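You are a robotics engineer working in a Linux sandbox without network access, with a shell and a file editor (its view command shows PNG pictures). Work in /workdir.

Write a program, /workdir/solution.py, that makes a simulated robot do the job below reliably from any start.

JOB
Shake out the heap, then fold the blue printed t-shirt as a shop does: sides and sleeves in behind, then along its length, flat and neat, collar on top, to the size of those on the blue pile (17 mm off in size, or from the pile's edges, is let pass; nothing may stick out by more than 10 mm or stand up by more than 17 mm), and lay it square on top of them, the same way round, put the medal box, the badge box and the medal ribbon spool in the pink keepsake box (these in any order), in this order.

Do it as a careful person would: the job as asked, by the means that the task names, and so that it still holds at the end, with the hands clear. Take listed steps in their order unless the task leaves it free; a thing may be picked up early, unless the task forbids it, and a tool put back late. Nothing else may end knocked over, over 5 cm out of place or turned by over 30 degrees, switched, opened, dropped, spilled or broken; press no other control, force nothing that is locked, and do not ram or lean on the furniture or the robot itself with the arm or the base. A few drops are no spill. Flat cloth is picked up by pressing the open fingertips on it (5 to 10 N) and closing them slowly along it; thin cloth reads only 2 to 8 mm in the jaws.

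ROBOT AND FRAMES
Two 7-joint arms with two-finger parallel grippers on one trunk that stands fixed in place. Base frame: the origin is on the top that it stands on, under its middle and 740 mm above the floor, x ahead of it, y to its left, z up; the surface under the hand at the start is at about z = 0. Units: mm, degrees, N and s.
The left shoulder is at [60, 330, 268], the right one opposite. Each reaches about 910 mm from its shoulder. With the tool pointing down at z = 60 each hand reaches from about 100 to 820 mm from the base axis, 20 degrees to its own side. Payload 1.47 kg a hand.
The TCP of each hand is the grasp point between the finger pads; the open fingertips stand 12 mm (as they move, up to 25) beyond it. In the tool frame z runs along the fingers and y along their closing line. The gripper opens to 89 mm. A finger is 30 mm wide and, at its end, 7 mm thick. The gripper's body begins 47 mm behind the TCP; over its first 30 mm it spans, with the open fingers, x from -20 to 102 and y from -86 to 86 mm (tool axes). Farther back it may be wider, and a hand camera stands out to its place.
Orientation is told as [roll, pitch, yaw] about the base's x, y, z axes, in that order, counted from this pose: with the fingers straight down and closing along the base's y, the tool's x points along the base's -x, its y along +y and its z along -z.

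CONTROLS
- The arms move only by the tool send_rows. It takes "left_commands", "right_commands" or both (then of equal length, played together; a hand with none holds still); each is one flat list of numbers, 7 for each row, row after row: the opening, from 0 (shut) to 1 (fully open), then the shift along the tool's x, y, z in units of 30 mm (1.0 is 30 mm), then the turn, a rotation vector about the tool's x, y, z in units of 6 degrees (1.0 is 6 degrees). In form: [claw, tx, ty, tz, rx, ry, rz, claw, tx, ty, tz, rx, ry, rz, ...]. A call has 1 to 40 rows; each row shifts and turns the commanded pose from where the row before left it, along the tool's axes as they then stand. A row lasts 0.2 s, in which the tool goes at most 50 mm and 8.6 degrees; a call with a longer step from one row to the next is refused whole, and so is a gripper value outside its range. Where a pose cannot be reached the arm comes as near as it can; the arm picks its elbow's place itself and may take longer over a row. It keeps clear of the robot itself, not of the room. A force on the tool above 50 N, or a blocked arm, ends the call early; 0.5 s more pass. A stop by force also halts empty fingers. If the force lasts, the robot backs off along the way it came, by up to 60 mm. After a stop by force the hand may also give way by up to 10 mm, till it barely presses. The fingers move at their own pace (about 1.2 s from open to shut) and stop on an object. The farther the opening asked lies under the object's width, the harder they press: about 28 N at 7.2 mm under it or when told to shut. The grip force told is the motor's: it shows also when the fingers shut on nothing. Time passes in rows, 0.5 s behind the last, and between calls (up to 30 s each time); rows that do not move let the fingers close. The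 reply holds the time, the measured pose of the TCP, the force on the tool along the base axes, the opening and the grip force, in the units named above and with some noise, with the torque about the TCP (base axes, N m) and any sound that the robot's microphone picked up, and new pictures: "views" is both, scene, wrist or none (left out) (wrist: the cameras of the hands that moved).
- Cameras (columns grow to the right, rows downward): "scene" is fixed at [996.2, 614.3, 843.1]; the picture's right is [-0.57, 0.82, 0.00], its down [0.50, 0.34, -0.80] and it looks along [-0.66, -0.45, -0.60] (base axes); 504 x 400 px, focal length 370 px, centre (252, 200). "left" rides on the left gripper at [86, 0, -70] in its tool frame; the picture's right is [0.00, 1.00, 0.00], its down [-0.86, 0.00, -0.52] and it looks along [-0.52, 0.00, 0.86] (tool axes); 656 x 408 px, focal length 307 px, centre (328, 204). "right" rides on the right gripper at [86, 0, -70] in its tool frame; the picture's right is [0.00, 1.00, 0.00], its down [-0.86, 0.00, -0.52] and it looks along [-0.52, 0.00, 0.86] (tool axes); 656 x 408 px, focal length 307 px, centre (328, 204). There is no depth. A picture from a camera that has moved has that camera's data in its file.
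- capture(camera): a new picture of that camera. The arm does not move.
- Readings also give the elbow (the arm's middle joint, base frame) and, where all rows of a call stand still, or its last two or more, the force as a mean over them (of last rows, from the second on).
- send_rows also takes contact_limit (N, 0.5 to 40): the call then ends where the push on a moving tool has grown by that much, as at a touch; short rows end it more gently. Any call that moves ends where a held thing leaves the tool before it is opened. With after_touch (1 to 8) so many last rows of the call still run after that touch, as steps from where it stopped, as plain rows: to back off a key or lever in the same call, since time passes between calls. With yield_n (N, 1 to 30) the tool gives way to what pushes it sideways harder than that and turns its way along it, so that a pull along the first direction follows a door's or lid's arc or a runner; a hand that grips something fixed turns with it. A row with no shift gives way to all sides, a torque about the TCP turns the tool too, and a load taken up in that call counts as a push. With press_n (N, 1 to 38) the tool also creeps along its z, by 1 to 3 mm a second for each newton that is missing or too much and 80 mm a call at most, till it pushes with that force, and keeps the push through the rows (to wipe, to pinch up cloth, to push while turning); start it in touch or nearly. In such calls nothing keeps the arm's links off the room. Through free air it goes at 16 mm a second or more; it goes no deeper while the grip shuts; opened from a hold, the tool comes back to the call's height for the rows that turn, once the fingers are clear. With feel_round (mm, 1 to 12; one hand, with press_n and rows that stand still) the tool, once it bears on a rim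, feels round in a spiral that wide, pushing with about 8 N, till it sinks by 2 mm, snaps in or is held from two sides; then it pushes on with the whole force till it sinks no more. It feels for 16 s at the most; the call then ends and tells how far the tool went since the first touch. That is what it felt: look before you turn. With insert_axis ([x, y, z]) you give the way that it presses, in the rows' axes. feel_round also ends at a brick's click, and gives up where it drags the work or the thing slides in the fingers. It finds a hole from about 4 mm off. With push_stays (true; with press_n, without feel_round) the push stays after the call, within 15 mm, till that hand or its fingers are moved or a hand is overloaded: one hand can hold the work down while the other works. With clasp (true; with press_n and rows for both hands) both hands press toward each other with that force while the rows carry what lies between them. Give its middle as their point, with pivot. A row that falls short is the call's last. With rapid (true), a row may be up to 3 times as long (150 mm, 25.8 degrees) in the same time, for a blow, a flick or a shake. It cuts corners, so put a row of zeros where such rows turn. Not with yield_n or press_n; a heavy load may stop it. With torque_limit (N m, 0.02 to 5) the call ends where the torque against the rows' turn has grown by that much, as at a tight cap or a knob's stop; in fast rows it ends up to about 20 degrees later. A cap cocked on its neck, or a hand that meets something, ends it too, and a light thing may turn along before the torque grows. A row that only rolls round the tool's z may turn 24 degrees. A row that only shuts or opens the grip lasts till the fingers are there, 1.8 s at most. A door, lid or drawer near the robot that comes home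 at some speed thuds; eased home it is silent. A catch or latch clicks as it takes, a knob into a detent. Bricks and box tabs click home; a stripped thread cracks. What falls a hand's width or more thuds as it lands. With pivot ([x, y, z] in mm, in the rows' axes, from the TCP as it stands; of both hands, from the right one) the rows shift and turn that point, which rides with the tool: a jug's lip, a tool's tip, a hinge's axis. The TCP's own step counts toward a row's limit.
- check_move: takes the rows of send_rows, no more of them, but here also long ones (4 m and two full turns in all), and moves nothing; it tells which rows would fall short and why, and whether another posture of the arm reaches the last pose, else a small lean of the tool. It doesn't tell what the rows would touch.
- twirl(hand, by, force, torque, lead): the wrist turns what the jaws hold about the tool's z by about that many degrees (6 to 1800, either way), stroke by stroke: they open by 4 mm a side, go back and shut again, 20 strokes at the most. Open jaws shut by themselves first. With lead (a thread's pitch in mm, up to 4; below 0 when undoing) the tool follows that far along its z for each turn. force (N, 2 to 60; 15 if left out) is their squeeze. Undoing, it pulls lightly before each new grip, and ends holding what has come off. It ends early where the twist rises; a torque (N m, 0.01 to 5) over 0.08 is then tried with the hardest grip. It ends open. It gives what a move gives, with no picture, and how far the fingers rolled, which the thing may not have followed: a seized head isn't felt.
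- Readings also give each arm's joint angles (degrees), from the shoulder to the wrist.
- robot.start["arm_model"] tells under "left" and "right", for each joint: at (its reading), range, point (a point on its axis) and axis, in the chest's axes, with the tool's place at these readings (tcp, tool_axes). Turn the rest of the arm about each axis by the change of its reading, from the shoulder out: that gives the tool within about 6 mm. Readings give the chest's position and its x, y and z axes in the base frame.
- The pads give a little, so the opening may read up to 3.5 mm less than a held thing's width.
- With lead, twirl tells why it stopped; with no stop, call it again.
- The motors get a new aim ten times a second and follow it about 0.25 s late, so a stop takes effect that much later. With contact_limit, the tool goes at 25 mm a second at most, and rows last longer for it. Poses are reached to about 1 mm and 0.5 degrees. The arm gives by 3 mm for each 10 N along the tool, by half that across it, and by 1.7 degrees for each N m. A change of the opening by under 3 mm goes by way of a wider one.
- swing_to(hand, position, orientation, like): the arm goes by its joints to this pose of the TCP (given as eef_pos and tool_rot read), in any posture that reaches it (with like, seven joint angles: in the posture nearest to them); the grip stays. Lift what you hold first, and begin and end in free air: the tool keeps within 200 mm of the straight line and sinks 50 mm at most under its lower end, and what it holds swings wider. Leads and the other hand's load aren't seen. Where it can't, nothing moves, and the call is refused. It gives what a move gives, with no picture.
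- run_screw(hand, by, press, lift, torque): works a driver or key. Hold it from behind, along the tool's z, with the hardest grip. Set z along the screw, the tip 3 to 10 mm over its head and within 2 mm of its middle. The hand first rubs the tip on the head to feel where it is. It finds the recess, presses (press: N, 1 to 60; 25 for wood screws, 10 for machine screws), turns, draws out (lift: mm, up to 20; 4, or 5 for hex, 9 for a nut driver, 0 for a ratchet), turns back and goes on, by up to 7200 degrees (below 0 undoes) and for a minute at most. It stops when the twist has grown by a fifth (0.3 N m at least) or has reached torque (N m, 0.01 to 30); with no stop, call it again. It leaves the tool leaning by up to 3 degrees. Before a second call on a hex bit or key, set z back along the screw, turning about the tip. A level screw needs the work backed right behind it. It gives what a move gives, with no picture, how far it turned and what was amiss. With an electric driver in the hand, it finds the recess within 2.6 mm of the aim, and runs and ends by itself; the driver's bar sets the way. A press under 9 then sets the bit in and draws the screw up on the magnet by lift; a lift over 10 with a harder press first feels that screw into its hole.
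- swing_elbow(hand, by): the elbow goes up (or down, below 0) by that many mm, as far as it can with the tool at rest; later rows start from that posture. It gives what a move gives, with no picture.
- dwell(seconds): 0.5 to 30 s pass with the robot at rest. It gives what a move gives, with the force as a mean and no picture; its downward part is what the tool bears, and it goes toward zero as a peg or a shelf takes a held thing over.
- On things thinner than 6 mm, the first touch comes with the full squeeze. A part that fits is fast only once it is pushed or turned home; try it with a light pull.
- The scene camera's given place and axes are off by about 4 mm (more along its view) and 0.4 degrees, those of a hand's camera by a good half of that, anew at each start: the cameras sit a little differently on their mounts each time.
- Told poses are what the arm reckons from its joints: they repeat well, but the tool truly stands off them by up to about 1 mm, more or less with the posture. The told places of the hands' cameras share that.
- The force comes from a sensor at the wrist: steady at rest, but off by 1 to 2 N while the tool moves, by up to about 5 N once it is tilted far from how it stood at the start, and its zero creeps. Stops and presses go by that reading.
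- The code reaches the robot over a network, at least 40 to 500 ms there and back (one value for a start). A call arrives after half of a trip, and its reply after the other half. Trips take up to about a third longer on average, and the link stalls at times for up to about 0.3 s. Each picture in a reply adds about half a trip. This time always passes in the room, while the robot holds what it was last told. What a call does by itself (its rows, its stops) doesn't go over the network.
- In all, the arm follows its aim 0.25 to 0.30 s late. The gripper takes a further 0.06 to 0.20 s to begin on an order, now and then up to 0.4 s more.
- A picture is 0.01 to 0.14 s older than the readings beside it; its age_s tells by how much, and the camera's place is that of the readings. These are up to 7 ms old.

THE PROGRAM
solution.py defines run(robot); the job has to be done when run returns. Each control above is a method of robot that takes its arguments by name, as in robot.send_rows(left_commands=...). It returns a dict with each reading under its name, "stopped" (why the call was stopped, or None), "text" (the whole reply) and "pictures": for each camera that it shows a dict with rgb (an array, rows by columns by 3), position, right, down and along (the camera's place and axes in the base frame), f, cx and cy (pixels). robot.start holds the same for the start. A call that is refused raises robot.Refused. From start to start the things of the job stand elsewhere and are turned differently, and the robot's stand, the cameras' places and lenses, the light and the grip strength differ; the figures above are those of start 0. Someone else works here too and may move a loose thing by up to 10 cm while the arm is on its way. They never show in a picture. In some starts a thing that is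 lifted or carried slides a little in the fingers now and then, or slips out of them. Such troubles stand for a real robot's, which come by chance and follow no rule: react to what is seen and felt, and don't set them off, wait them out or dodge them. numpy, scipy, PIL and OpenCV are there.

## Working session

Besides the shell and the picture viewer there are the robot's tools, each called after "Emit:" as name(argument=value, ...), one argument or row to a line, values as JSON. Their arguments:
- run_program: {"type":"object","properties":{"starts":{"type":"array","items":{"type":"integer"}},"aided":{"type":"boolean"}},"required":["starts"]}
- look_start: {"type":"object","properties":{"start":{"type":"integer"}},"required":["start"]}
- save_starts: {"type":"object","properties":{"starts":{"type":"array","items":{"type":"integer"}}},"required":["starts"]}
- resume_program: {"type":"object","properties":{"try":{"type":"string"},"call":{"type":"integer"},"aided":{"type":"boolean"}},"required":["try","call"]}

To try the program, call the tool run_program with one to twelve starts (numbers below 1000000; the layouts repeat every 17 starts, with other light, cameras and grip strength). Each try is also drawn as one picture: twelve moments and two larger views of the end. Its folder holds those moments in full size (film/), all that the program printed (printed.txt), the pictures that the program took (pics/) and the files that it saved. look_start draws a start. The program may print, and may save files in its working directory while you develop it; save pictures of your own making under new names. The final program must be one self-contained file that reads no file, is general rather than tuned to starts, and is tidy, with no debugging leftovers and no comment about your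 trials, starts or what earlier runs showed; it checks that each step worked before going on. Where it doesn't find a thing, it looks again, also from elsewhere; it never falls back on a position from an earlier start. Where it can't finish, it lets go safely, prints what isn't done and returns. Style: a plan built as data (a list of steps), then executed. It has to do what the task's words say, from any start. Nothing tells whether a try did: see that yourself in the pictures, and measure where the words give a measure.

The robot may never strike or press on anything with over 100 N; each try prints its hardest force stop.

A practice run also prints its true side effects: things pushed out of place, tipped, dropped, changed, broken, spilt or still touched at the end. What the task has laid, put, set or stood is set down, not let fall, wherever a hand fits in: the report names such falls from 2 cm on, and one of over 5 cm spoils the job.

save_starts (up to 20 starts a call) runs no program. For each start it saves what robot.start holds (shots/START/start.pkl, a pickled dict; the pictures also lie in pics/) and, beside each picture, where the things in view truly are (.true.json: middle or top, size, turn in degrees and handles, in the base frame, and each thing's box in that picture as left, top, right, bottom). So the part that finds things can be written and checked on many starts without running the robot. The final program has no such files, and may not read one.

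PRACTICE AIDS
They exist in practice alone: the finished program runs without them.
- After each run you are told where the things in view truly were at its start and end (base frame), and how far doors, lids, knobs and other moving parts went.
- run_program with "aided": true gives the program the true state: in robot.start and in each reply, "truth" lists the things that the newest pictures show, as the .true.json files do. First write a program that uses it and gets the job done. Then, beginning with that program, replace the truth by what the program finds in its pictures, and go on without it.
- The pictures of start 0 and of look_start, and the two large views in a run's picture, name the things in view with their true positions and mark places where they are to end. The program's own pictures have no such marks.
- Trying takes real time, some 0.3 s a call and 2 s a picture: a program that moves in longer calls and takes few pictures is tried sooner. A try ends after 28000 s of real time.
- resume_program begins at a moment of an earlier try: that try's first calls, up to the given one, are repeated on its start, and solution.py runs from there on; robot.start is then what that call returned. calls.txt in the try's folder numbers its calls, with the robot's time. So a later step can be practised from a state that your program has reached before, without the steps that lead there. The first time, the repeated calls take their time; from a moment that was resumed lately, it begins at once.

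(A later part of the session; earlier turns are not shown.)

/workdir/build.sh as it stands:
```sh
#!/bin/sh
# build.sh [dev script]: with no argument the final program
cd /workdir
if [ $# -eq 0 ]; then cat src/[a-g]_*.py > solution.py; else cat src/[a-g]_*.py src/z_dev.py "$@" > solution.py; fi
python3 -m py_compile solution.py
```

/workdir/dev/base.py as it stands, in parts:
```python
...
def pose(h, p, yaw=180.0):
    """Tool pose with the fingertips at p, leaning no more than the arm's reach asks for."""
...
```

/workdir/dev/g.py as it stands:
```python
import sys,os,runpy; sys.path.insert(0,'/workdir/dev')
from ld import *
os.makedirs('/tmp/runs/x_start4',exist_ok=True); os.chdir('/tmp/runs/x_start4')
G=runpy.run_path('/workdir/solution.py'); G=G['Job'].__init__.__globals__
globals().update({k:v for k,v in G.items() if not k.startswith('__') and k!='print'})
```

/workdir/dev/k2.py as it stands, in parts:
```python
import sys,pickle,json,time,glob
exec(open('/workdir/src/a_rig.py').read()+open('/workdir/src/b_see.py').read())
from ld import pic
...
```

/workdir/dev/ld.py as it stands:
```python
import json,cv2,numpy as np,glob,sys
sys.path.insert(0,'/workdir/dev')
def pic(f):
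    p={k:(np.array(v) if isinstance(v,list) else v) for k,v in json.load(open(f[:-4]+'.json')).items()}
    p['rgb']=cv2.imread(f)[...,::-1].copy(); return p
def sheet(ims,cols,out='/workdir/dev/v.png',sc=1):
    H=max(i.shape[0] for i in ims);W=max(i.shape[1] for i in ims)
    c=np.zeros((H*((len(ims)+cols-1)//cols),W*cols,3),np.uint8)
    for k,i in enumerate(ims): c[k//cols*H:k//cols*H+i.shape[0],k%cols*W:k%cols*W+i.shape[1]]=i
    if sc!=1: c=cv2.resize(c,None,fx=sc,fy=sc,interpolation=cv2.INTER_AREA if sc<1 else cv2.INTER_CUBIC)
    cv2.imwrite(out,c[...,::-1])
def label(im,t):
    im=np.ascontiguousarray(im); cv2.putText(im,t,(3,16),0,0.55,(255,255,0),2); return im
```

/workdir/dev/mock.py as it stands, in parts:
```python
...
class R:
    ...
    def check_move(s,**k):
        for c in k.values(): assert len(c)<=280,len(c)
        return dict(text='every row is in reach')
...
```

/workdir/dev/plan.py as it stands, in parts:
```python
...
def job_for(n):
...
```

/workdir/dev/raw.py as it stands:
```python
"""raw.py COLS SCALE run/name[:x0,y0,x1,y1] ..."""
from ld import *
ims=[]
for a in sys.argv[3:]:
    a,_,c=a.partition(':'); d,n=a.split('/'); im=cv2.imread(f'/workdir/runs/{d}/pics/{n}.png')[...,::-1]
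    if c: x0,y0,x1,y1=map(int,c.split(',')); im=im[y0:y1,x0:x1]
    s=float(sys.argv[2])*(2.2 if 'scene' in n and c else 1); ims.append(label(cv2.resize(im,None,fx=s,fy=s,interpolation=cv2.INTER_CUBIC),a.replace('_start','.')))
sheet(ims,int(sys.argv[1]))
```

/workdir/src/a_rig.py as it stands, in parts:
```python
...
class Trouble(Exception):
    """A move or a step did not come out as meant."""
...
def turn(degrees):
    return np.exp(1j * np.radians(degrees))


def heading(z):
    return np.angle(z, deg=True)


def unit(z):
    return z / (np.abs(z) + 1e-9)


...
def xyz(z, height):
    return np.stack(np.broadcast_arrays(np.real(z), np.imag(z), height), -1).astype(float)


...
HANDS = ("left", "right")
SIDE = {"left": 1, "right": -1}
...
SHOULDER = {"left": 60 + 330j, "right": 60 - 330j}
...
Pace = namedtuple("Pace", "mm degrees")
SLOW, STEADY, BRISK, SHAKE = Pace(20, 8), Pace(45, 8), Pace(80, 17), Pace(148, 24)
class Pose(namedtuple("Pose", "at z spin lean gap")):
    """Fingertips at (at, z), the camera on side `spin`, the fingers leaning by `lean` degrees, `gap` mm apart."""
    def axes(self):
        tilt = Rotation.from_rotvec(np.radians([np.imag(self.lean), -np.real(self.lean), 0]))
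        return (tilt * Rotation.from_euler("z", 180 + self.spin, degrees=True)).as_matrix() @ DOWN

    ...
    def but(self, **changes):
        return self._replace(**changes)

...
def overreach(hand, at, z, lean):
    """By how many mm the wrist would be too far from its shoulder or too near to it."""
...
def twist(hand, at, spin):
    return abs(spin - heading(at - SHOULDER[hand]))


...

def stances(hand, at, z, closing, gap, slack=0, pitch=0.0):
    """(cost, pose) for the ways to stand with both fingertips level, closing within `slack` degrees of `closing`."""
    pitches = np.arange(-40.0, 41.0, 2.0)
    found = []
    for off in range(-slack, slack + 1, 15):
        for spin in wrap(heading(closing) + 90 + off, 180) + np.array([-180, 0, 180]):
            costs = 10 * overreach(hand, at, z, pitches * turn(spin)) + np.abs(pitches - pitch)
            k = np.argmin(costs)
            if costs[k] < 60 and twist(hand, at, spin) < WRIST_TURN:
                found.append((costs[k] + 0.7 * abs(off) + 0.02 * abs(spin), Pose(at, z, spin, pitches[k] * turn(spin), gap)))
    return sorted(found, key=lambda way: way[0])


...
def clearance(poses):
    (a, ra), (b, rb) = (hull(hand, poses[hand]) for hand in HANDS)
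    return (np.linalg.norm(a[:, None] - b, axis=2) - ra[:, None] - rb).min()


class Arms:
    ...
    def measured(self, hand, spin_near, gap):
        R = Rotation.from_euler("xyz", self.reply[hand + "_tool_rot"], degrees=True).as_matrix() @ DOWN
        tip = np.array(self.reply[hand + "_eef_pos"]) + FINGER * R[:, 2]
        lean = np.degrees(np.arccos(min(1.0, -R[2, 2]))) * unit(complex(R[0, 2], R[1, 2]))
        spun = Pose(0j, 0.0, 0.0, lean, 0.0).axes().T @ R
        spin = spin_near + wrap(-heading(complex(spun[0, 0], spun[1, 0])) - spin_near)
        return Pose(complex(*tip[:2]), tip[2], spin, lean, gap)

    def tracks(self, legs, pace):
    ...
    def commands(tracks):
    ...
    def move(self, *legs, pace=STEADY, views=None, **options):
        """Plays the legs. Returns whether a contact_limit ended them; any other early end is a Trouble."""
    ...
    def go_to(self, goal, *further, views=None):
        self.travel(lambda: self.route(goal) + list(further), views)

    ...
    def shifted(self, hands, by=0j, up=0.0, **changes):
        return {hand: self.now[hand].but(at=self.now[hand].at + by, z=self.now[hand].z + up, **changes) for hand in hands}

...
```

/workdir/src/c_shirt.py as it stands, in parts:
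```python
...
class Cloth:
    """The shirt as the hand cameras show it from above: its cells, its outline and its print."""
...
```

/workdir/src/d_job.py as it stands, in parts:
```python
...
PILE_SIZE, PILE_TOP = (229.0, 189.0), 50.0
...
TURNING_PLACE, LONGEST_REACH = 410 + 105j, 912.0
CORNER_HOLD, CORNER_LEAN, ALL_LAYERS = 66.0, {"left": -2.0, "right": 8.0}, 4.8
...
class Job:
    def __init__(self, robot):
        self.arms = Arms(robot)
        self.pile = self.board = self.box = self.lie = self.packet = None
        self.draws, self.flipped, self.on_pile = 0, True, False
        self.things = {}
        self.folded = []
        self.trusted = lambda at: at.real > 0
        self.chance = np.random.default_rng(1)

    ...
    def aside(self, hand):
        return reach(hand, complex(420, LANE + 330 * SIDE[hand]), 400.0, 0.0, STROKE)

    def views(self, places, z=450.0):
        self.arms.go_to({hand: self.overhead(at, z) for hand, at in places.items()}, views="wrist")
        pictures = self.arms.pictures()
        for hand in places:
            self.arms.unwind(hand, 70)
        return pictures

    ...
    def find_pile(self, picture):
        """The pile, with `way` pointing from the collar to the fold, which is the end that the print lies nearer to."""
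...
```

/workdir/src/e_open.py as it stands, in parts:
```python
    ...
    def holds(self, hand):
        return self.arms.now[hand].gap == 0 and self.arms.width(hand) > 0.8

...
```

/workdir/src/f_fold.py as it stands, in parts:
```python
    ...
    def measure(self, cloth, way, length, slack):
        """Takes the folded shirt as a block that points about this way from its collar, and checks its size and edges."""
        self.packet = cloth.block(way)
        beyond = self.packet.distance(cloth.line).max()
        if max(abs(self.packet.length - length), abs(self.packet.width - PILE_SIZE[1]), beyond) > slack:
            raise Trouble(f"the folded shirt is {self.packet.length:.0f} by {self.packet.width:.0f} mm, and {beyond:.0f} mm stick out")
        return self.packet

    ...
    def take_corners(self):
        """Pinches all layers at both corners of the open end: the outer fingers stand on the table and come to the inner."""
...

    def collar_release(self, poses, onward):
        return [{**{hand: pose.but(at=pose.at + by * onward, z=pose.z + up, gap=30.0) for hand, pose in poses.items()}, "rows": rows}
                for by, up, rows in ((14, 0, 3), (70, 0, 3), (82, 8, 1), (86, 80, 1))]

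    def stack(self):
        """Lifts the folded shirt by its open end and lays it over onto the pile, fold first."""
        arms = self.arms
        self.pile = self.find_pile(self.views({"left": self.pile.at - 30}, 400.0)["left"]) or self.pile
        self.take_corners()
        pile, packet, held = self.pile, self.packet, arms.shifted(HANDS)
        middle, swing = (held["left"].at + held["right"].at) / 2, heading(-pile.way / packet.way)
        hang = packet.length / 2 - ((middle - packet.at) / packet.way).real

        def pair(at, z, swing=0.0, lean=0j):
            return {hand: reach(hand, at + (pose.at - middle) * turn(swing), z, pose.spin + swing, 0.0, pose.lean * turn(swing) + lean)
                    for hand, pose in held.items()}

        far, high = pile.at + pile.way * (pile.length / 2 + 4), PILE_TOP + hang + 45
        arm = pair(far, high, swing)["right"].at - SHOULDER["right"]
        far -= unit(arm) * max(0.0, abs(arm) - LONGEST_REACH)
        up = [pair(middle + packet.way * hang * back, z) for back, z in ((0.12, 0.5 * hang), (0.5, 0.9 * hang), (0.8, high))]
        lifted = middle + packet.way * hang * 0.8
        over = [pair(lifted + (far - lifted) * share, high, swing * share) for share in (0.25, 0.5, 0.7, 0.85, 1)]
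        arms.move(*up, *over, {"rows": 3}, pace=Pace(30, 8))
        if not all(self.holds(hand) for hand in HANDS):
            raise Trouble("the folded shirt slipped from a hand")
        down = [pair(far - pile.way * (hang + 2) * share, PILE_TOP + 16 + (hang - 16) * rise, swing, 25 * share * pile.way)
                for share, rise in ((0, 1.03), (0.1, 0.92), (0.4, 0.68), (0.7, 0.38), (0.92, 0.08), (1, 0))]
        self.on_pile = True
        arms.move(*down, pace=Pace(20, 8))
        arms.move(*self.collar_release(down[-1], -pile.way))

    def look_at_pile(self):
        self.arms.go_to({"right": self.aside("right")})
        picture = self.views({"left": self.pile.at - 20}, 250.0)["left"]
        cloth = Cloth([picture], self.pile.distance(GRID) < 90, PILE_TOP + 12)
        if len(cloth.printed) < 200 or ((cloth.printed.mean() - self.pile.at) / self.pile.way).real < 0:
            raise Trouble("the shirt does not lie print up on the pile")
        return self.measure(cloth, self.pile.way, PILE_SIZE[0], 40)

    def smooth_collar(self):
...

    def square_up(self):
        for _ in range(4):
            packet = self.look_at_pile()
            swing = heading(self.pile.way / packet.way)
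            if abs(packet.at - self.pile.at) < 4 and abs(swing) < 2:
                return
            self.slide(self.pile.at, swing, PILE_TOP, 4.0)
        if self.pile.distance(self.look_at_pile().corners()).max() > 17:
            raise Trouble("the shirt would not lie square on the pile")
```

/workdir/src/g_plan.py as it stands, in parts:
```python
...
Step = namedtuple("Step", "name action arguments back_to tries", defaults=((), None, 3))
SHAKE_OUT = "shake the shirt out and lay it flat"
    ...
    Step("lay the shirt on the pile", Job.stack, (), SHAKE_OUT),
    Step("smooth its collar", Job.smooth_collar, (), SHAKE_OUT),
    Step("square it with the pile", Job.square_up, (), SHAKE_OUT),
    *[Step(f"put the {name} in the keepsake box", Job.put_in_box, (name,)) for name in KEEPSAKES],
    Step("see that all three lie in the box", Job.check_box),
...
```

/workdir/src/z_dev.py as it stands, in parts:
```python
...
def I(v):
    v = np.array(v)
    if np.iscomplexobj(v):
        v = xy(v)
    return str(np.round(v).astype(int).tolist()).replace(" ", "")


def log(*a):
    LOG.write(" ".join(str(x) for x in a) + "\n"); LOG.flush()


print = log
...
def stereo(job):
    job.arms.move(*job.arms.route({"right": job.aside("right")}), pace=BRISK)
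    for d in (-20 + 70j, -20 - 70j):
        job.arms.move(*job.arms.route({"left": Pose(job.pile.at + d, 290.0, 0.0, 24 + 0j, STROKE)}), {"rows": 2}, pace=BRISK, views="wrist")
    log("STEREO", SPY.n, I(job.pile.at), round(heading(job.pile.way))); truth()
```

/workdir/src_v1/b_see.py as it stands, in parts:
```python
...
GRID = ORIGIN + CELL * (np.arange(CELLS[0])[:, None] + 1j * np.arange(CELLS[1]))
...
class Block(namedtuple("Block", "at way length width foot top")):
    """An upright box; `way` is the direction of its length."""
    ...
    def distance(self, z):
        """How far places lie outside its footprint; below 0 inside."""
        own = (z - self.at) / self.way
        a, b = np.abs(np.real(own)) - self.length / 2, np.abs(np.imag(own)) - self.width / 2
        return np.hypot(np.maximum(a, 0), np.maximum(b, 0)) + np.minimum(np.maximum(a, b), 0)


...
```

View /workdir/dev/v1.png

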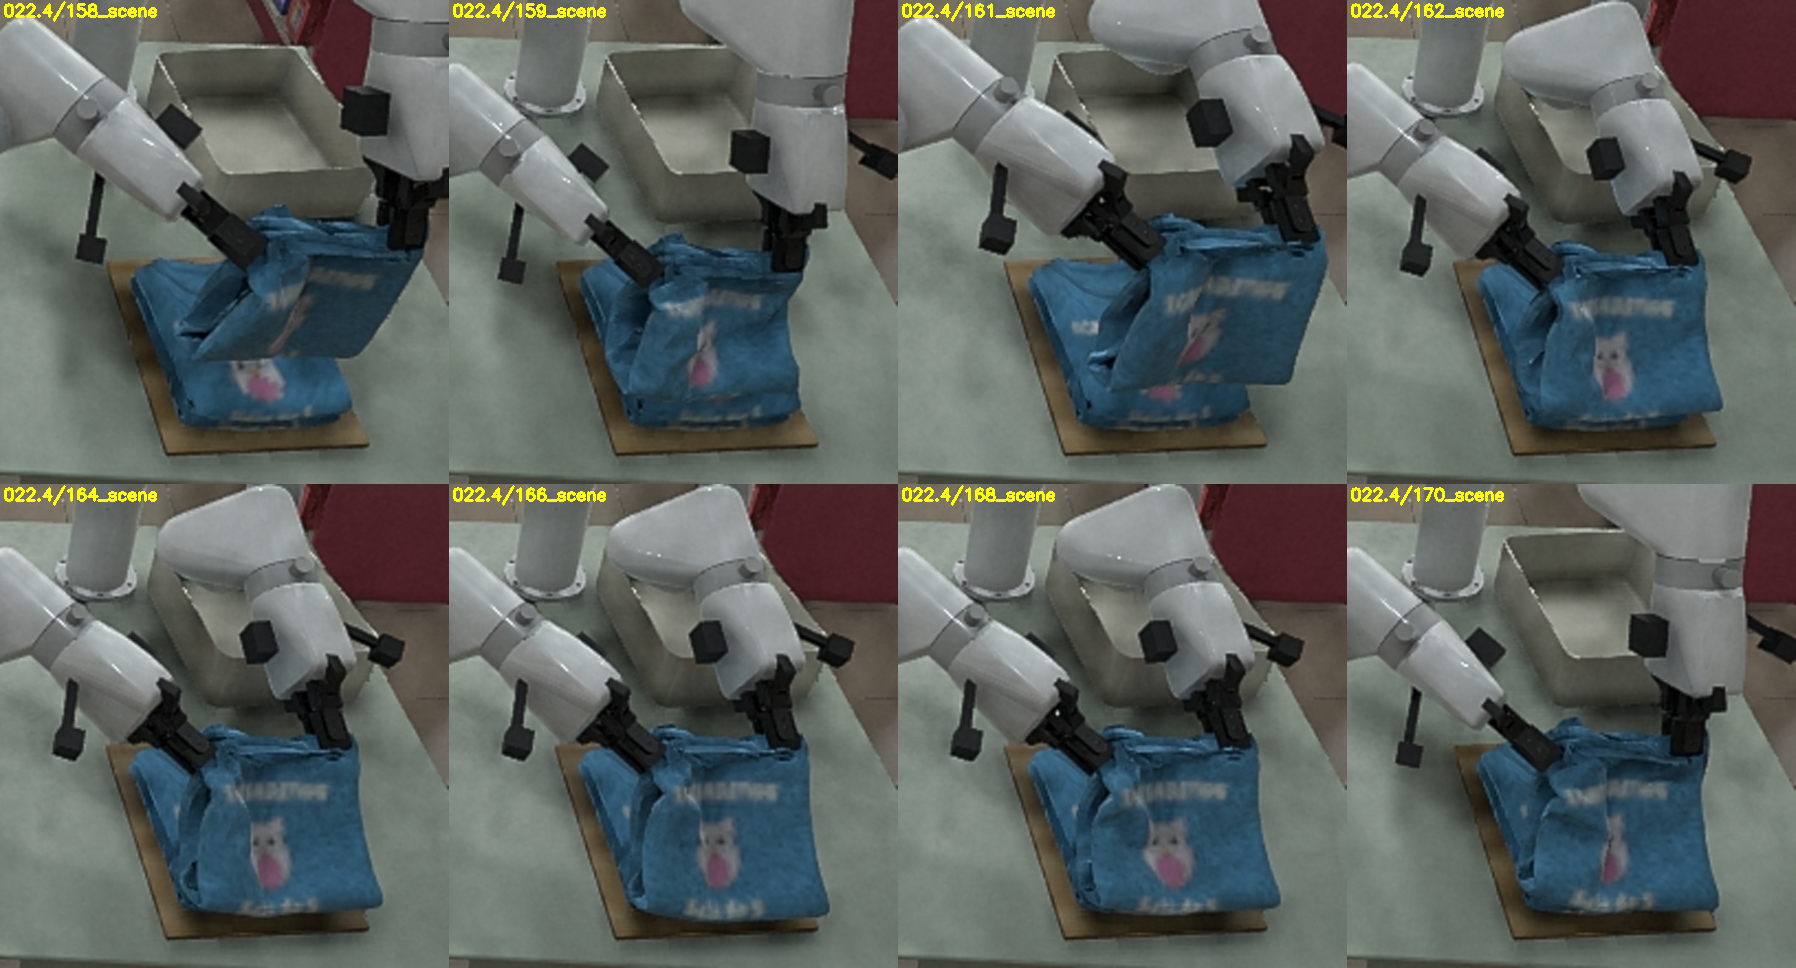

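View /workdir/dev/v.png

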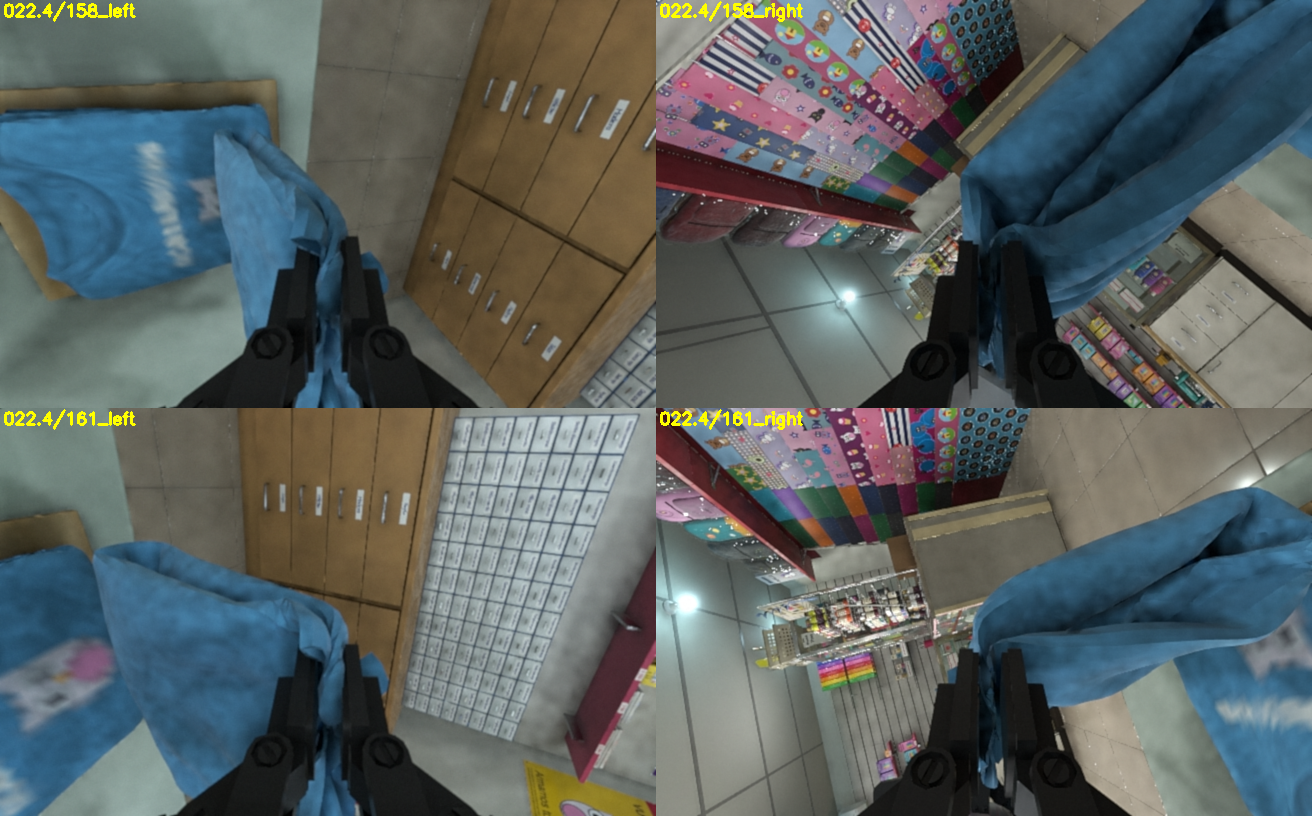

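```bash
cd /workdir/dev && python3 zoom.py 3 500 720 290 570 60 2 022_start4/159:s 022_start4/162:s 022_start4/164:s 022_start4/166:s 022_start4/168:s 022_start4/170:s
```

```text
(no output)
```

View /workdir/dev/v.png

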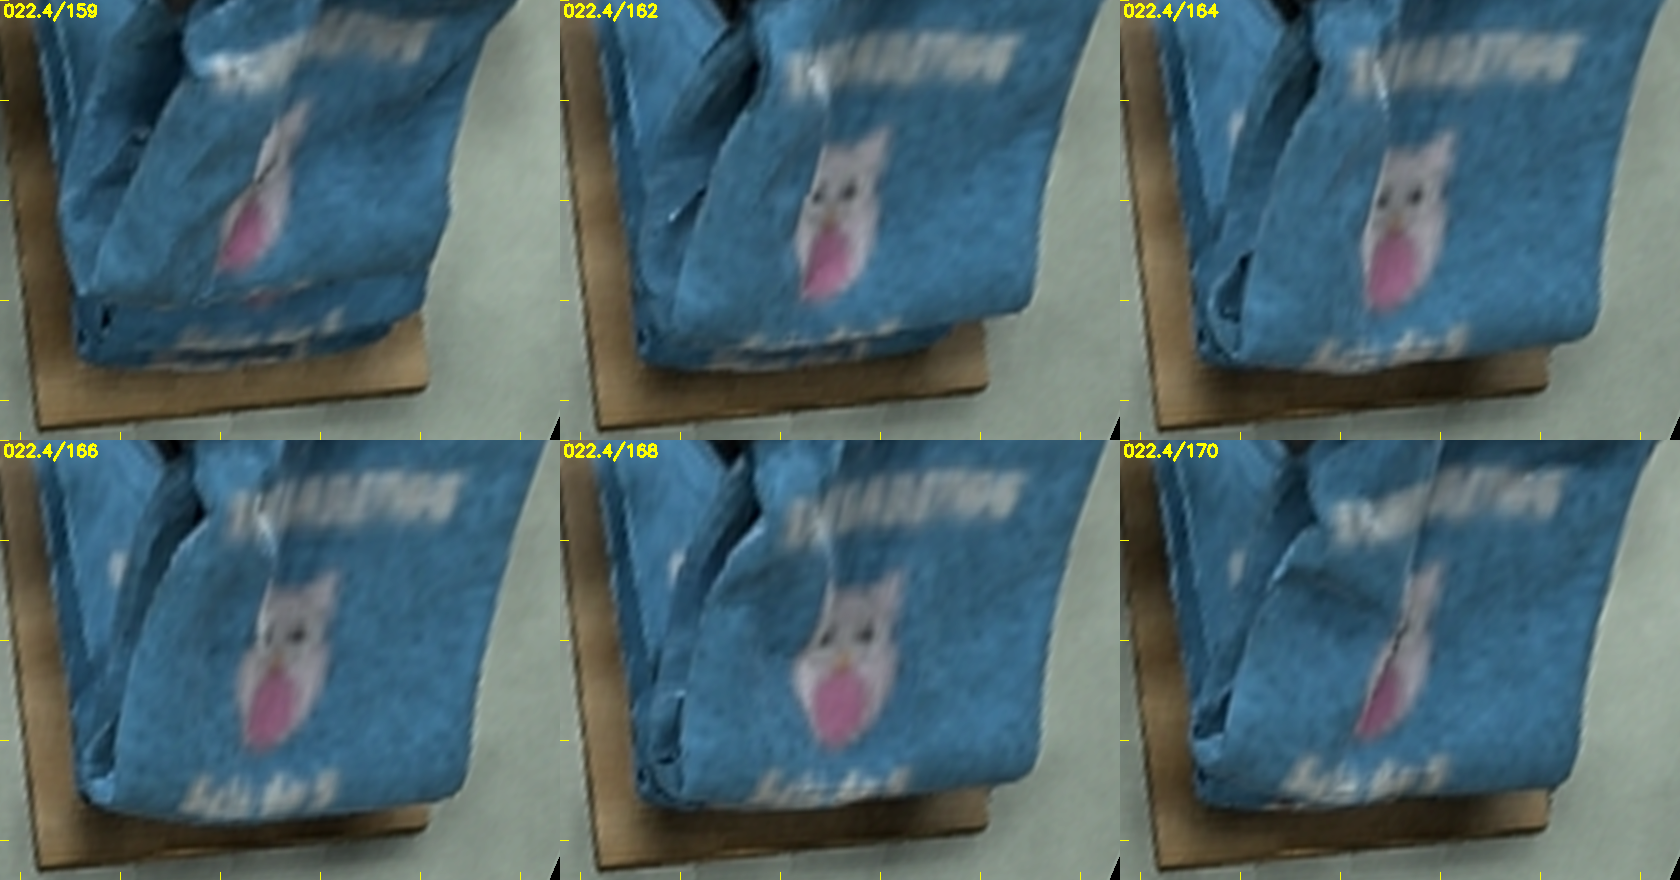

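```bash
cd /workdir/dev && python3 zoom.py 1 390 690 280 570 48 2 021_start4/144:l; cp v.png a.png; python3 zoom.py 2 390 690 280 570 72 2 021_start4/163:l 021_start4/173:l; cp v.png b.png; python3 -c "
import cv2,numpy as np
cv2.imwrite('v.png',np.hstack([cv2.imread('a.png'),cv2.imread('b.png')]))"; grep -l " up " ../runs/01[0-3]*/log.txt | head -20; grep -h "LIE.* up " ../runs/01[0-3]*/log.txt | sort -t'(' -k2 -n -r | head -5 | cut -c1-100
```

```text
../runs/010_start0/log.txt
../runs/010_start10/log.txt
../runs/010_start12/log.txt
../runs/010_start14/log.txt
../runs/010_start2/log.txt
../runs/010_start3/log.txt
../runs/010_start4/log.txt
../runs/010_start5/log.txt
../runs/010_start7/log.txt
../runs/010_start8/log.txt
LIE [(680, -90), (427, 0), (399, 178)] [132,145] up missing 109 beyond 5
LIE [(623, -93), (409, -4), (399, 176)] [64,87] up missing 98 beyond 0
LIE [(614, -94), (409, 176), (373, -4)] [129,149] up missing 106 beyond 0
LIE [(577, 89), (432, 82), (326, 89)] [636,119] up missing 72 beyond 0
LIE [(577, -94), (400, -6), (354, 175)] [60,111] up missing 109 beyond 83
```

View /workdir/dev/v.png

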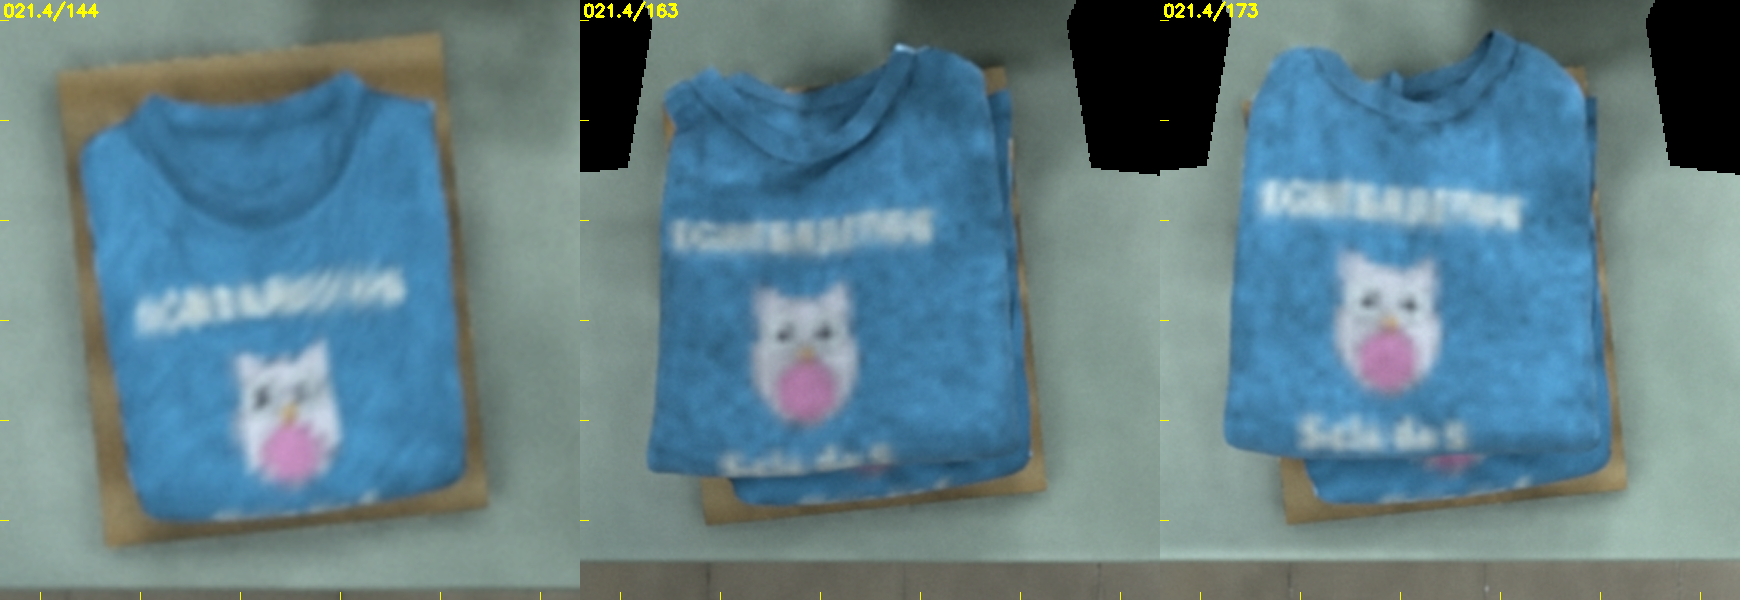

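```bash
cd /workdir && python3 - <<'E'
s=open('src/a_rig.py').read()
s=s.replace('''def stances(hand''','''def slanted(hand, at, z, way, roll, pitch):
    """The pose whose shut pads stay square to `way`, as near to this roll to the left and this pitch as the arm allows."""
    rolls, pitches = np.meshgrid(roll + np.arange(-30.0, 61.0, 2.0), pitch + np.arange(-40.0, 61.0, 2.0))
    a, b = np.radians(rolls), np.radians(pitches)
    leans = way * unit(np.cos(a) * np.sin(b) + 1j * np.sin(a)) * np.degrees(np.arccos(np.cos(a) * np.cos(b)))
    k = np.argmin(3 * np.maximum(overreach(hand, at, z, leans), 8) + np.abs(rolls - roll) + 0.4 * np.abs(pitches - pitch))
    spin = heading(way) + 90 * SIDE[hand] + 2 * np.degrees(np.arctan(np.tan(a.flat[k] / 2) * np.tan(b.flat[k] / 2)))
    return Pose(at, z, spin, leans.flat[k], 0.0)


def stances(hand''',1)
open('src/a_rig.py','w').write(s)
s=open('src/f_fold.py').read()
old=s[s.index("    def collar_release"):s.index("    def square_up")]
new='''    def collar_release(self, poses, onward):
        return [{**{hand: pose.but(at=pose.at + by * onward, z=pose.z + up, gap=30.0) for hand, pose in poses.items()}, "rows": rows}
                for by, up, rows in ((14, 0, 3), (36, 0, 1), (58, 0, 1), (70, 8, 1), (74, 80, 1))]

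    def stack_legs(self, held):
        """The ways up from the table, over to the pile with a little swing, and down onto it, and their directions."""
        pile, packet = self.pile, self.packet
        middle, out = (held["left"].at + held["right"].at) / 2, -packet.way
        hang = packet.length / 2 + ((middle - packet.at) / out).real
        high = hang + 35

        def pair(at, z, way, pitch):
            return {hand: slanted(hand, at + (pose.at - middle) * way / out, z, way, CORNER_LEAN[hand], pitch) for hand, pose in held.items()}

        places = pile.at + pile.way * (packet.length / 2 - np.arange(30, 70))
        right = places + (held["right"].at - middle) * pile.way / out
        far = places[np.argmin(np.maximum(np.abs(right - SHOULDER["right"]), LONGEST_REACH))]
        lifted, ready = middle - 0.8 * hang * out, far - 110 * pile.way
        carry = [pair(middle - out * hang * back, z, out, 0.0) for back, z in ((0.12, 0.5 * hang), (0.5, 0.9 * hang), (0.8, PILE_TOP + high))]
        carry += [pair(lifted + (ready - lifted) * share, PILE_TOP + high, out * (pile.way / out) ** share, 40 * share) for share in (0.3, 0.6)]
        poised = pair(far, PILE_TOP + high, pile.way, 40.0)
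        swing = [{hand: pose.but(at=pose.at - back * pile.way, z=PILE_TOP + z) for hand, pose in poised.items()}
                 for back, z in ((110, high), (0, high), (15, 0.78 * hang), (60, 0.62 * hang))]
        end = pile.at + pile.way * (packet.length / 2 - hang + self.slip)
        down = [pair(end + (far - end) * back, PILE_TOP + z, pile.way, pitch) for back, z, pitch in ((0.25, 45, 30.0), (0, 18, 20.0))]
        return carry + [swing[0], {"rows": 4}], swing[1:], down

    def stack(self):
        """Lifts the folded shirt by its open end, swings the fold out beyond its place and draws it back onto the pile."""
        arms = self.arms
        self.pile = self.find_pile(self.views({"left": self.pile.at - 30}, 400.0)["left"]) or self.pile
        self.take_corners()
        carry, swing, down = self.stack_legs(arms.shifted(HANDS))
        arms.move(*carry, pace=Pace(30, 8))
        if not all(self.holds(hand) for hand in HANDS):
            raise Trouble("the folded shirt slipped from a hand")
        self.on_pile = True
        arms.move(*[{**leg, "pace": SHAKE} for leg in swing], *down, pace=SLOW)
        arms.move(*self.collar_release(down[-1], -self.pile.way))

    def look_at_pile(self):
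        self.arms.go_to({"right": self.aside("right")})
        picture = self.views({"left": self.pile.at - 20}, 250.0)["left"]
        cloth = Cloth([picture], self.pile.distance(GRID) < 90, PILE_TOP + 12)
        if len(cloth.printed) < 200 or ((cloth.printed.mean() - self.pile.at) / self.pile.way).real < 0:
            raise Trouble("the shirt does not lie print up on the pile")
        return self.measure(cloth, self.pile.way, PILE_SIZE[0], 40)

'''
s=s.replace(old,new)
s=s[:s.index("    def square_up")]
s=s.replace("hang = packet.length / 2 + ((middle - packet.at) / out).real","hang = packet.length / 2 + ((middle - packet.at) / out).real")
open('src/f_fold.py','w').write(s)
s=open('src/d_job.py').read()
s=s.replace("        self.things = {}","        self.slip = 6.0\n        self.things = {}")
open('src/d_job.py','w').write(s)
s=open('src/g_plan.py').read()
s=s.replace('''    Step("smooth its collar", Job.smooth_collar, (), SHAKE_OUT),
    Step("square it with the pile", Job.square_up, (), SHAKE_OUT),
''','''    Step("see that it lies square on the pile", Job.look_at_pile, (), SHAKE_OUT),
''')
open('src/g_plan.py','w').write(s)
E
cat > dev/e10.py <<'E'

@guarded
def run(robot):
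    job = Job(robot); arms = job.arms
    for h, s in (("left", 90), ("right", -90)): arms.now[h] = arms.measured(h, s, 0.0)
    job.pile = Block(538 + 419j, turn(8), 229, 189, 15, 43); job.packet = Block(405 + 99j, turn(-178), 233, 181, 0, 25)
    carry, swing, down = job.stack_legs(arms.shifted(HANDS))
    for l in carry + swing + down: log(*[f"{h[0]} {I(p.at)} z{p.z:.0f} s{p.spin:.0f} l{I(p.lean)}" for h, p in l.items() if h in HANDS])
    arms.move(*carry, pace=Pace(30, 8), views="scene")
    arms.move(*[{**leg, "pace": SHAKE} for leg in swing], *down, pace=SLOW, views="both")
    legs = job.collar_release(down[-1], -job.pile.way)
    for leg in legs[:3]: arms.move(leg, views="both")
    arms.move(*legs[3:]); job.look_at_pile(); stereo(job)
E
./build.sh dev/e10.py; cd dev; cat > t7.py <<'E'
from plan import *
for n in range(17):
    if n in (12,15): continue
    job=job_for(n); job.packet=Block(405 + 99j, turn(-178), 233, 181, 0, 25)
    held={h:Pose(450+99j+66j*SIDE[h],22.,90.*SIDE[h],1j*CORNER_LEAN[h],0.) for h in HANDS}
    c,s,d=job.stack_legs(held); w=xyz(1j*job.pile.way,0)
    f=lambda h,p: f"{h[0]}{I(p.at)} roll{np.degrees(np.arcsin(p.axes()[:,2]@w)):.0f} lean{abs(p.lean):.0f} c{p.axes()[:,1]@w:.2f} o{overreach(h,p.at,p.z,p.lean):.0f}"
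    job.arms.now=held
    print(n,'back',round(116-(((s[0]['left'].at+s[0]['right'].at)/2-job.pile.at)/job.pile.way).real),f('right',s[0]['right']),'|',f('right',s[1]['right'])[-3:],f('right',s[2]['right'])[-3:],'| end',f('right',d[-1]['right']),f('left',d[-1]['left']),'clear',round(min(clearance(l) for l in c[:-1]+s+d)), max(round(twist('right',l['right'].at,l['right'].spin)) for l in c[:-1]+s+d))
E
cat g.py; python3 t7.py
```

```text
import sys,os,runpy; sys.path.insert(0,'/workdir/dev')
from ld import *
os.makedirs('/tmp/runs/x_start4',exist_ok=True); os.chdir('/tmp/runs/x_start4')
G=runpy.run_path('/workdir/solution.py'); G=G['Job'].__init__.__globals__
globals().update({k:v for k,v in G.items() if not k.startswith('__') and k!='print'})
0 back 37 r[581,418] roll30 lean80 c-0.00 o15 |  o9  o0 | end r[464,402] roll12 lean47 c-0.00 o8 l[451,533] roll-2 lean20 c-0.00 o0 clear 61 142
1 back 29 r[609,337] roll26 lean55 c-0.00 o8 |  o0  o0 | end r[485,354] roll18 lean28 c-0.00 o8 l[508,484] roll-2 lean20 c-0.00 o0 clear 61 153
2 back 29 r[598,394] roll24 lean75 c-0.00 o8 |  o0  o0 | end r[475,372] roll8 lean37 c-0.00 o7 l[456,503] roll-2 lean20 c-0.00 o0 clear 51 142
3 back 29 r[594,387] roll30 lean71 c-0.00 o8 |  o1  o0 | end r[468,392] roll20 lean37 c-0.00 o8 l[478,523] roll-2 lean20 c-0.00 o0 clear 51 147
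4 back 30 r[629,365] roll20 lean75 c-0.00 o8 |  o0  o0 | end r[504,350] roll8 lean35 c-0.00 o8 l[493,481] roll-2 lean20 c-0.00 o0 clear 53 142
5 back 52 r[587,414] roll36 lean77 c-0.00 o15 | o10  o0 | end r[484,409] roll22 lean46 c-0.00 o8 l[482,541] roll-2 lean20 c-0.00 o0 clear 61 145
6 back 29 r[593,317] roll22 lean50 c-0.00 o7 |  o0  o0 | end r[470,343] roll16 lean25 c-0.00 o4 l[502,471] roll-2 lean20 c-0.00 o0 clear 58 158
7 back 35 r[603,402] roll16 lean80 c-0.00 o15 |  o6  o0 | end r[491,361] roll8 lean31 c-0.00 o4 l[450,486] roll-2 lean20 c-0.00 o0 clear 61 142
8 back 54 r[553,437] roll34 lean77 c-0.00 o15 |  o9  o0 | end r[453,423] roll18 lean49 c-0.00 o7 l[440,554] roll-2 lean20 c-0.00 o0 clear 49 143
9 back 30 r[551,356] roll36 lean52 c-0.00 o5 |  o0  o0 | end r[438,411] roll34 lean39 c-0.00 o4 l[500,527] roll-2 lean20 c-0.00 o0 clear 52 173
10 back 29 r[569,324] roll16 lean52 c-0.00 o8 |  o0  o0 | end r[445,341] roll10 lean26 c-0.00 o7 l[468,471] roll-2 lean20 c-0.00 o0 clear 47 156
11 back 29 r[555,326] roll12 lean53 c-0.00 o7 |  o0  o0 | end r[430,337] roll8 lean21 c-0.00 o6 l[446,468] roll-2 lean20 c-0.00 o0 clear 32 155
13 back 30 r[589,364] roll32 lean55 c-0.00 o8 |  o0  o0 | end r[465,383] roll24 lean31 c-0.00 o6 l[490,513] roll-2 lean20 c-0.00 o0 clear 61 155
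14 back 29 r[597,403] roll50 lean74 c-0.00 o13 | o10  o0 | end r[474,425] roll38 lean44 c-0.00 o7 l[501,554] roll-2 lean20 c-0.00 o0 clear 61 153
16 back 39 r[612,395] roll8 lean82 c-0.00 o15 |  o5  o0 | end r[509,342] roll8 lean27 c-0.00 o5 l[453,462] roll-2 lean20 c-0.00 o0 clear 61 142
```

```bash
cd /workdir && python3 - <<'E'
s=open('dev/e10.py').read()
s=s.replace('''    job.pile = Block(538''','''    job.packet = Block(405 + 99j, turn(-178), 233, 181, 0, 25)
    for n, at, w in ((0, 496+473j, 8), (1, 535+414j, -8), (5, 522+477j, 3), (6, 524+399j, -12), (8, 485+494j, 8), (9, 504+452j, -26), (11, 477+399j, -5), (14, 526+483j, -10), (16, 516+420j, 27)):
        job.pile = Block(at, turn(w), 229, 189, 15, 43); c, s, d = job.stack_legs(arms.shifted(HANDS))
        tr = arms.tracks([{**leg, "pace": Pace(140, 40), "rows": 1} for leg in c + s + d + job.collar_release(d[-1], -job.pile.way)], None)
        log(n, len(tr["left"]), robot.check_move(**arms.commands(tr))["text"][:700])
    job.pile = Block(538''')
open('dev/e10.py','w').write(s)
E
./build.sh dev/e10.py
```

```text
(no output)
```

Emit:
resume_program(
  try="021_start4",
  call=115,
)

```text
start 4: the program ran to its end; ended at 361 s after 20 calls; force stops 0; side effects: none; picture: runs/023_start4/film.png
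truly, at the start (base frame, mm): blue printed t-shirt middle [475.0, 102.0, 33.0], its own corners (two of the hem, then the upper outer ends) [[555.0, 110.0, 2.0], [482.0, 93.0, 1.0], [429.0, 202.0, 1.0], [531.0, 32.0, 1.0]], the middle of its top edge [383.0, 126.0, 2.0], 20% lying open; medal box middle [486.0, -226.0, 19.0], turned 164.0 degrees; keepsake box top [536.0, -364.0, 4.0], turned 90.0 degrees; badge box middle [417.0, -206.0, 20.0], turned 164.0 degrees; medal ribbon spool middle [473.0, -141.0, 21.0], turned 164.0 degrees; folded blue t-shirt middle [537.0, 420.0, 39.0], turned 97.0 degrees; folded blue t-shirt middle [535.0, 417.0, 18.0], turned 95.0 degrees; shirt board middle [534.0, 418.0, 4.0], turned 96.0 degrees; keepsake board middle [461.0, -183.0, 4.0], turned 164.0 degrees; pink keepsake box middle [536.0, -364.0, 23.0], turned 90.0 degrees
truly, at the end (base frame, mm): blue printed t-shirt middle [558.0, 424.0, 62.0], its own corners (two of the hem, then the upper outer ends) [[484.0, 372.0, 64.0], [458.0, 481.0, 60.0], [539.0, 382.0, 60.0], [538.0, 453.0, 59.0]], the middle of its top edge [457.0, 407.0, 59.0], 26% lying open; medal box middle [312.0, -413.0, 11.0], turned 88.0 degrees; keepsake box top [536.0, -364.0, 4.0], turned 90.0 degrees; badge box middle [393.0, -410.0, 12.0], turned 90.0 degrees; medal ribbon spool middle [350.0, -361.0, 13.0], turned 170.0 degrees; folded blue t-shirt middle [537.0, 420.0, 39.0], turned 97.0 degrees; folded blue t-shirt middle [535.0, 417.0, 18.0], turned 95.0 degrees; shirt board middle [534.0, 418.0, 4.0], turned 96.0 degrees; keepsake board middle [461.0, -183.0, 4.0], turned 164.0 degrees; pink keepsake box middle [536.0, -364.0, 23.0], turned 90.0 degrees
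```

```bash
cd /workdir; grep -v "check" runs/023_start4/log.txt | cut -c1-420; ls runs/023_start4/pics | grep png | tr '\n' ' '
```

```text
Wed Dec 23 19:25:11 2026
0 19 every row is in reach
1 19 every row is in reach
5 19 every row is in reach
6 19 every row is in reach
8 19 every row is in reach
9 19 every row is in reach
11 18 every row is in reach
14 19 every row is in reach
16 20 every row is in reach
l [428,165] z81 s92 l[0,-2] r [432,34] z81 s-88 l[0,8]
l [367,163] z145 s92 l[0,-2] r [371,32] z145 s-88 l[0,8]
l [319,161] z246 s92 l[0,-2] r [323,30] z246 s-88 l[0,8]
l [375,257] z246 s94 l[12,-1] r [383,126] z246 s-85 l[11,9]
l [431,353] z246 s95 l[24,0] r [443,222] z246 s-83 l[23,11]
l [506,481] z246 s97 l[40,3] r [523,351] z246 s-65 l[65,38]

l [615,496] z246 s97 l[40,3] r [632,366] z246 s-65 l[65,38]
l [600,494] z176 s97 l[40,3] r [618,364] z176 s-65 l[65,38]
l [556,488] z150 s97 l[40,3] r [573,358] z150 s-65 l[65,38]
l [522,483] z95 s97 l[30,2] r [539,353] z95 s-79 l[42,15]
l [491,479] z68 s98 l[20,1] r [509,349] z68 s-80 l[32,13]
  #10 run:1571 t338 w130 |l [488,480,266] F[0,0,1] g8.8 j[4,-28,-27,153,-2,14,76] |r [504,339,252] F[0,1,0] g8.0 j[102,67,-71,85,-18,-6,176] 
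  #11 run:1572 t342 w191 |l [482,479,93] F[0,0,2] g8.8 j[34,2,-51,148,31,13,51] |r [497,343,88] F[0,1,2] g8.0 j[81,69,-40,55,17,37,141] 
  #12 run:1574 t345 w228 |l [468,476,92] F[0,0,0] g29.6 j[33,-2,-52,151,22,11,57] |r [483,342,88] F[0,0,0] g29.6 j[83,67,-40,60,17,35,141] 
  #13 run:1574 t347 w245 |l [446,474,93] F[0,1,0] g29.6 j[26,-7,-48,156,8,10,68] |r [462,337,87] F[0,0,0] g29.6 j[88,64,-41,66,17,33,142] 
  #14 run:1574 t348 w263 |l [424,471,93] F[0,0,0] g29.6 j[18,-12,-43,160,-1,10,73] |r [439,335,88] F[0,0,0] g29.6 j[91,62,-42,72,16,31,143] 
  #15 run:1575 t350 w278 |l [408,468,172] F[0,0,0] g29.6 j[2,-29,-29,158,-12,30,82] |r [424,333,168] F[0,0,0] g29.6 j[95,54,-45,73,14,38,143] 
  #16 look_at_pile:1360 t353 w284 |r [420,-248,427] F[0,0,0] g88.8 j[96,-40,-50,100,-31,107,45] 
  #17 look_at_pile:1361 t355 w287 |l [507,419,274] F[0,0,1] g88.8 j[34,-28,-43,137,-23,42,5] 
BLOCK [546,422] 8 217 184 beyond 9 widths [186,181,187,194]
  #18 stereo:1554 t358 w289 |r [420,-249,427] F[0,0,0] g88.8 j[96,-41,-50,100,-31,107,44] 
  #19 stereo:1556 t359 w292 |l [506,489,314] F[0,0,0] g88.8 j[34,-28,-50,128,-20,49,-5] 
  #20 stereo:1556 t361 w294 |l [507,349,314] F[0,0,0] g88.8 j[35,-29,-33,134,-22,48,14] 
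STEREO 20 [538,419] 8
TRUTH
END t 360.9 wall 294
166_scene.png 167_left.png 167_right.png 167_scene.png 168_left.png 168_right.png 168_scene.png 169_left.png 169_right.png 169_scene.png 170_left.png 170_right.png 170_scene.png 173_left.png 175_left.png 176_left.png 
```

```bash
cd /workdir/dev && python3 raw.py 4 0.68 023_start4/16{7,8,9}_left 023_start4/170_left 023_start4/16{7,8,9}_right 023_start4/170_right; cp v.png a.png; python3 raw.py 4 1.0 023_start4/16{7,8,9}_scene:300,180,502,370 023_start4/170_scene:300,180,502,370; cp v.png b.png; python3 hm.py 2 023_start4/175,176:538,419,50; cp v.png c.png;  python3 zoom.py 1 390 690 280 570 66 2 023_start4/173:l; cat > vs.py <<'E'
import cv2,numpy as np,sys
rows=[[cv2.imread(n+'.png') for n in a.split('+')] for a in sys.argv[1:]]
pad=lambda im,h,w: cv2.copyMakeBorder(im,0,h-im.shape[0],0,w-im.shape[1],0)
rows=[np.hstack([pad(i,max(j.shape[0] for j in r),i.shape[1]) for i in r]) for r in rows]
cv2.imwrite('v.png',np.vstack([pad(r,r.shape[0],max(q.shape[1] for q in rows)) for r in rows]))
E
python3 vs.py a b v+c
```

```text
023_start4/175,176 pct 10/50/90/max 21 25 30 39
```

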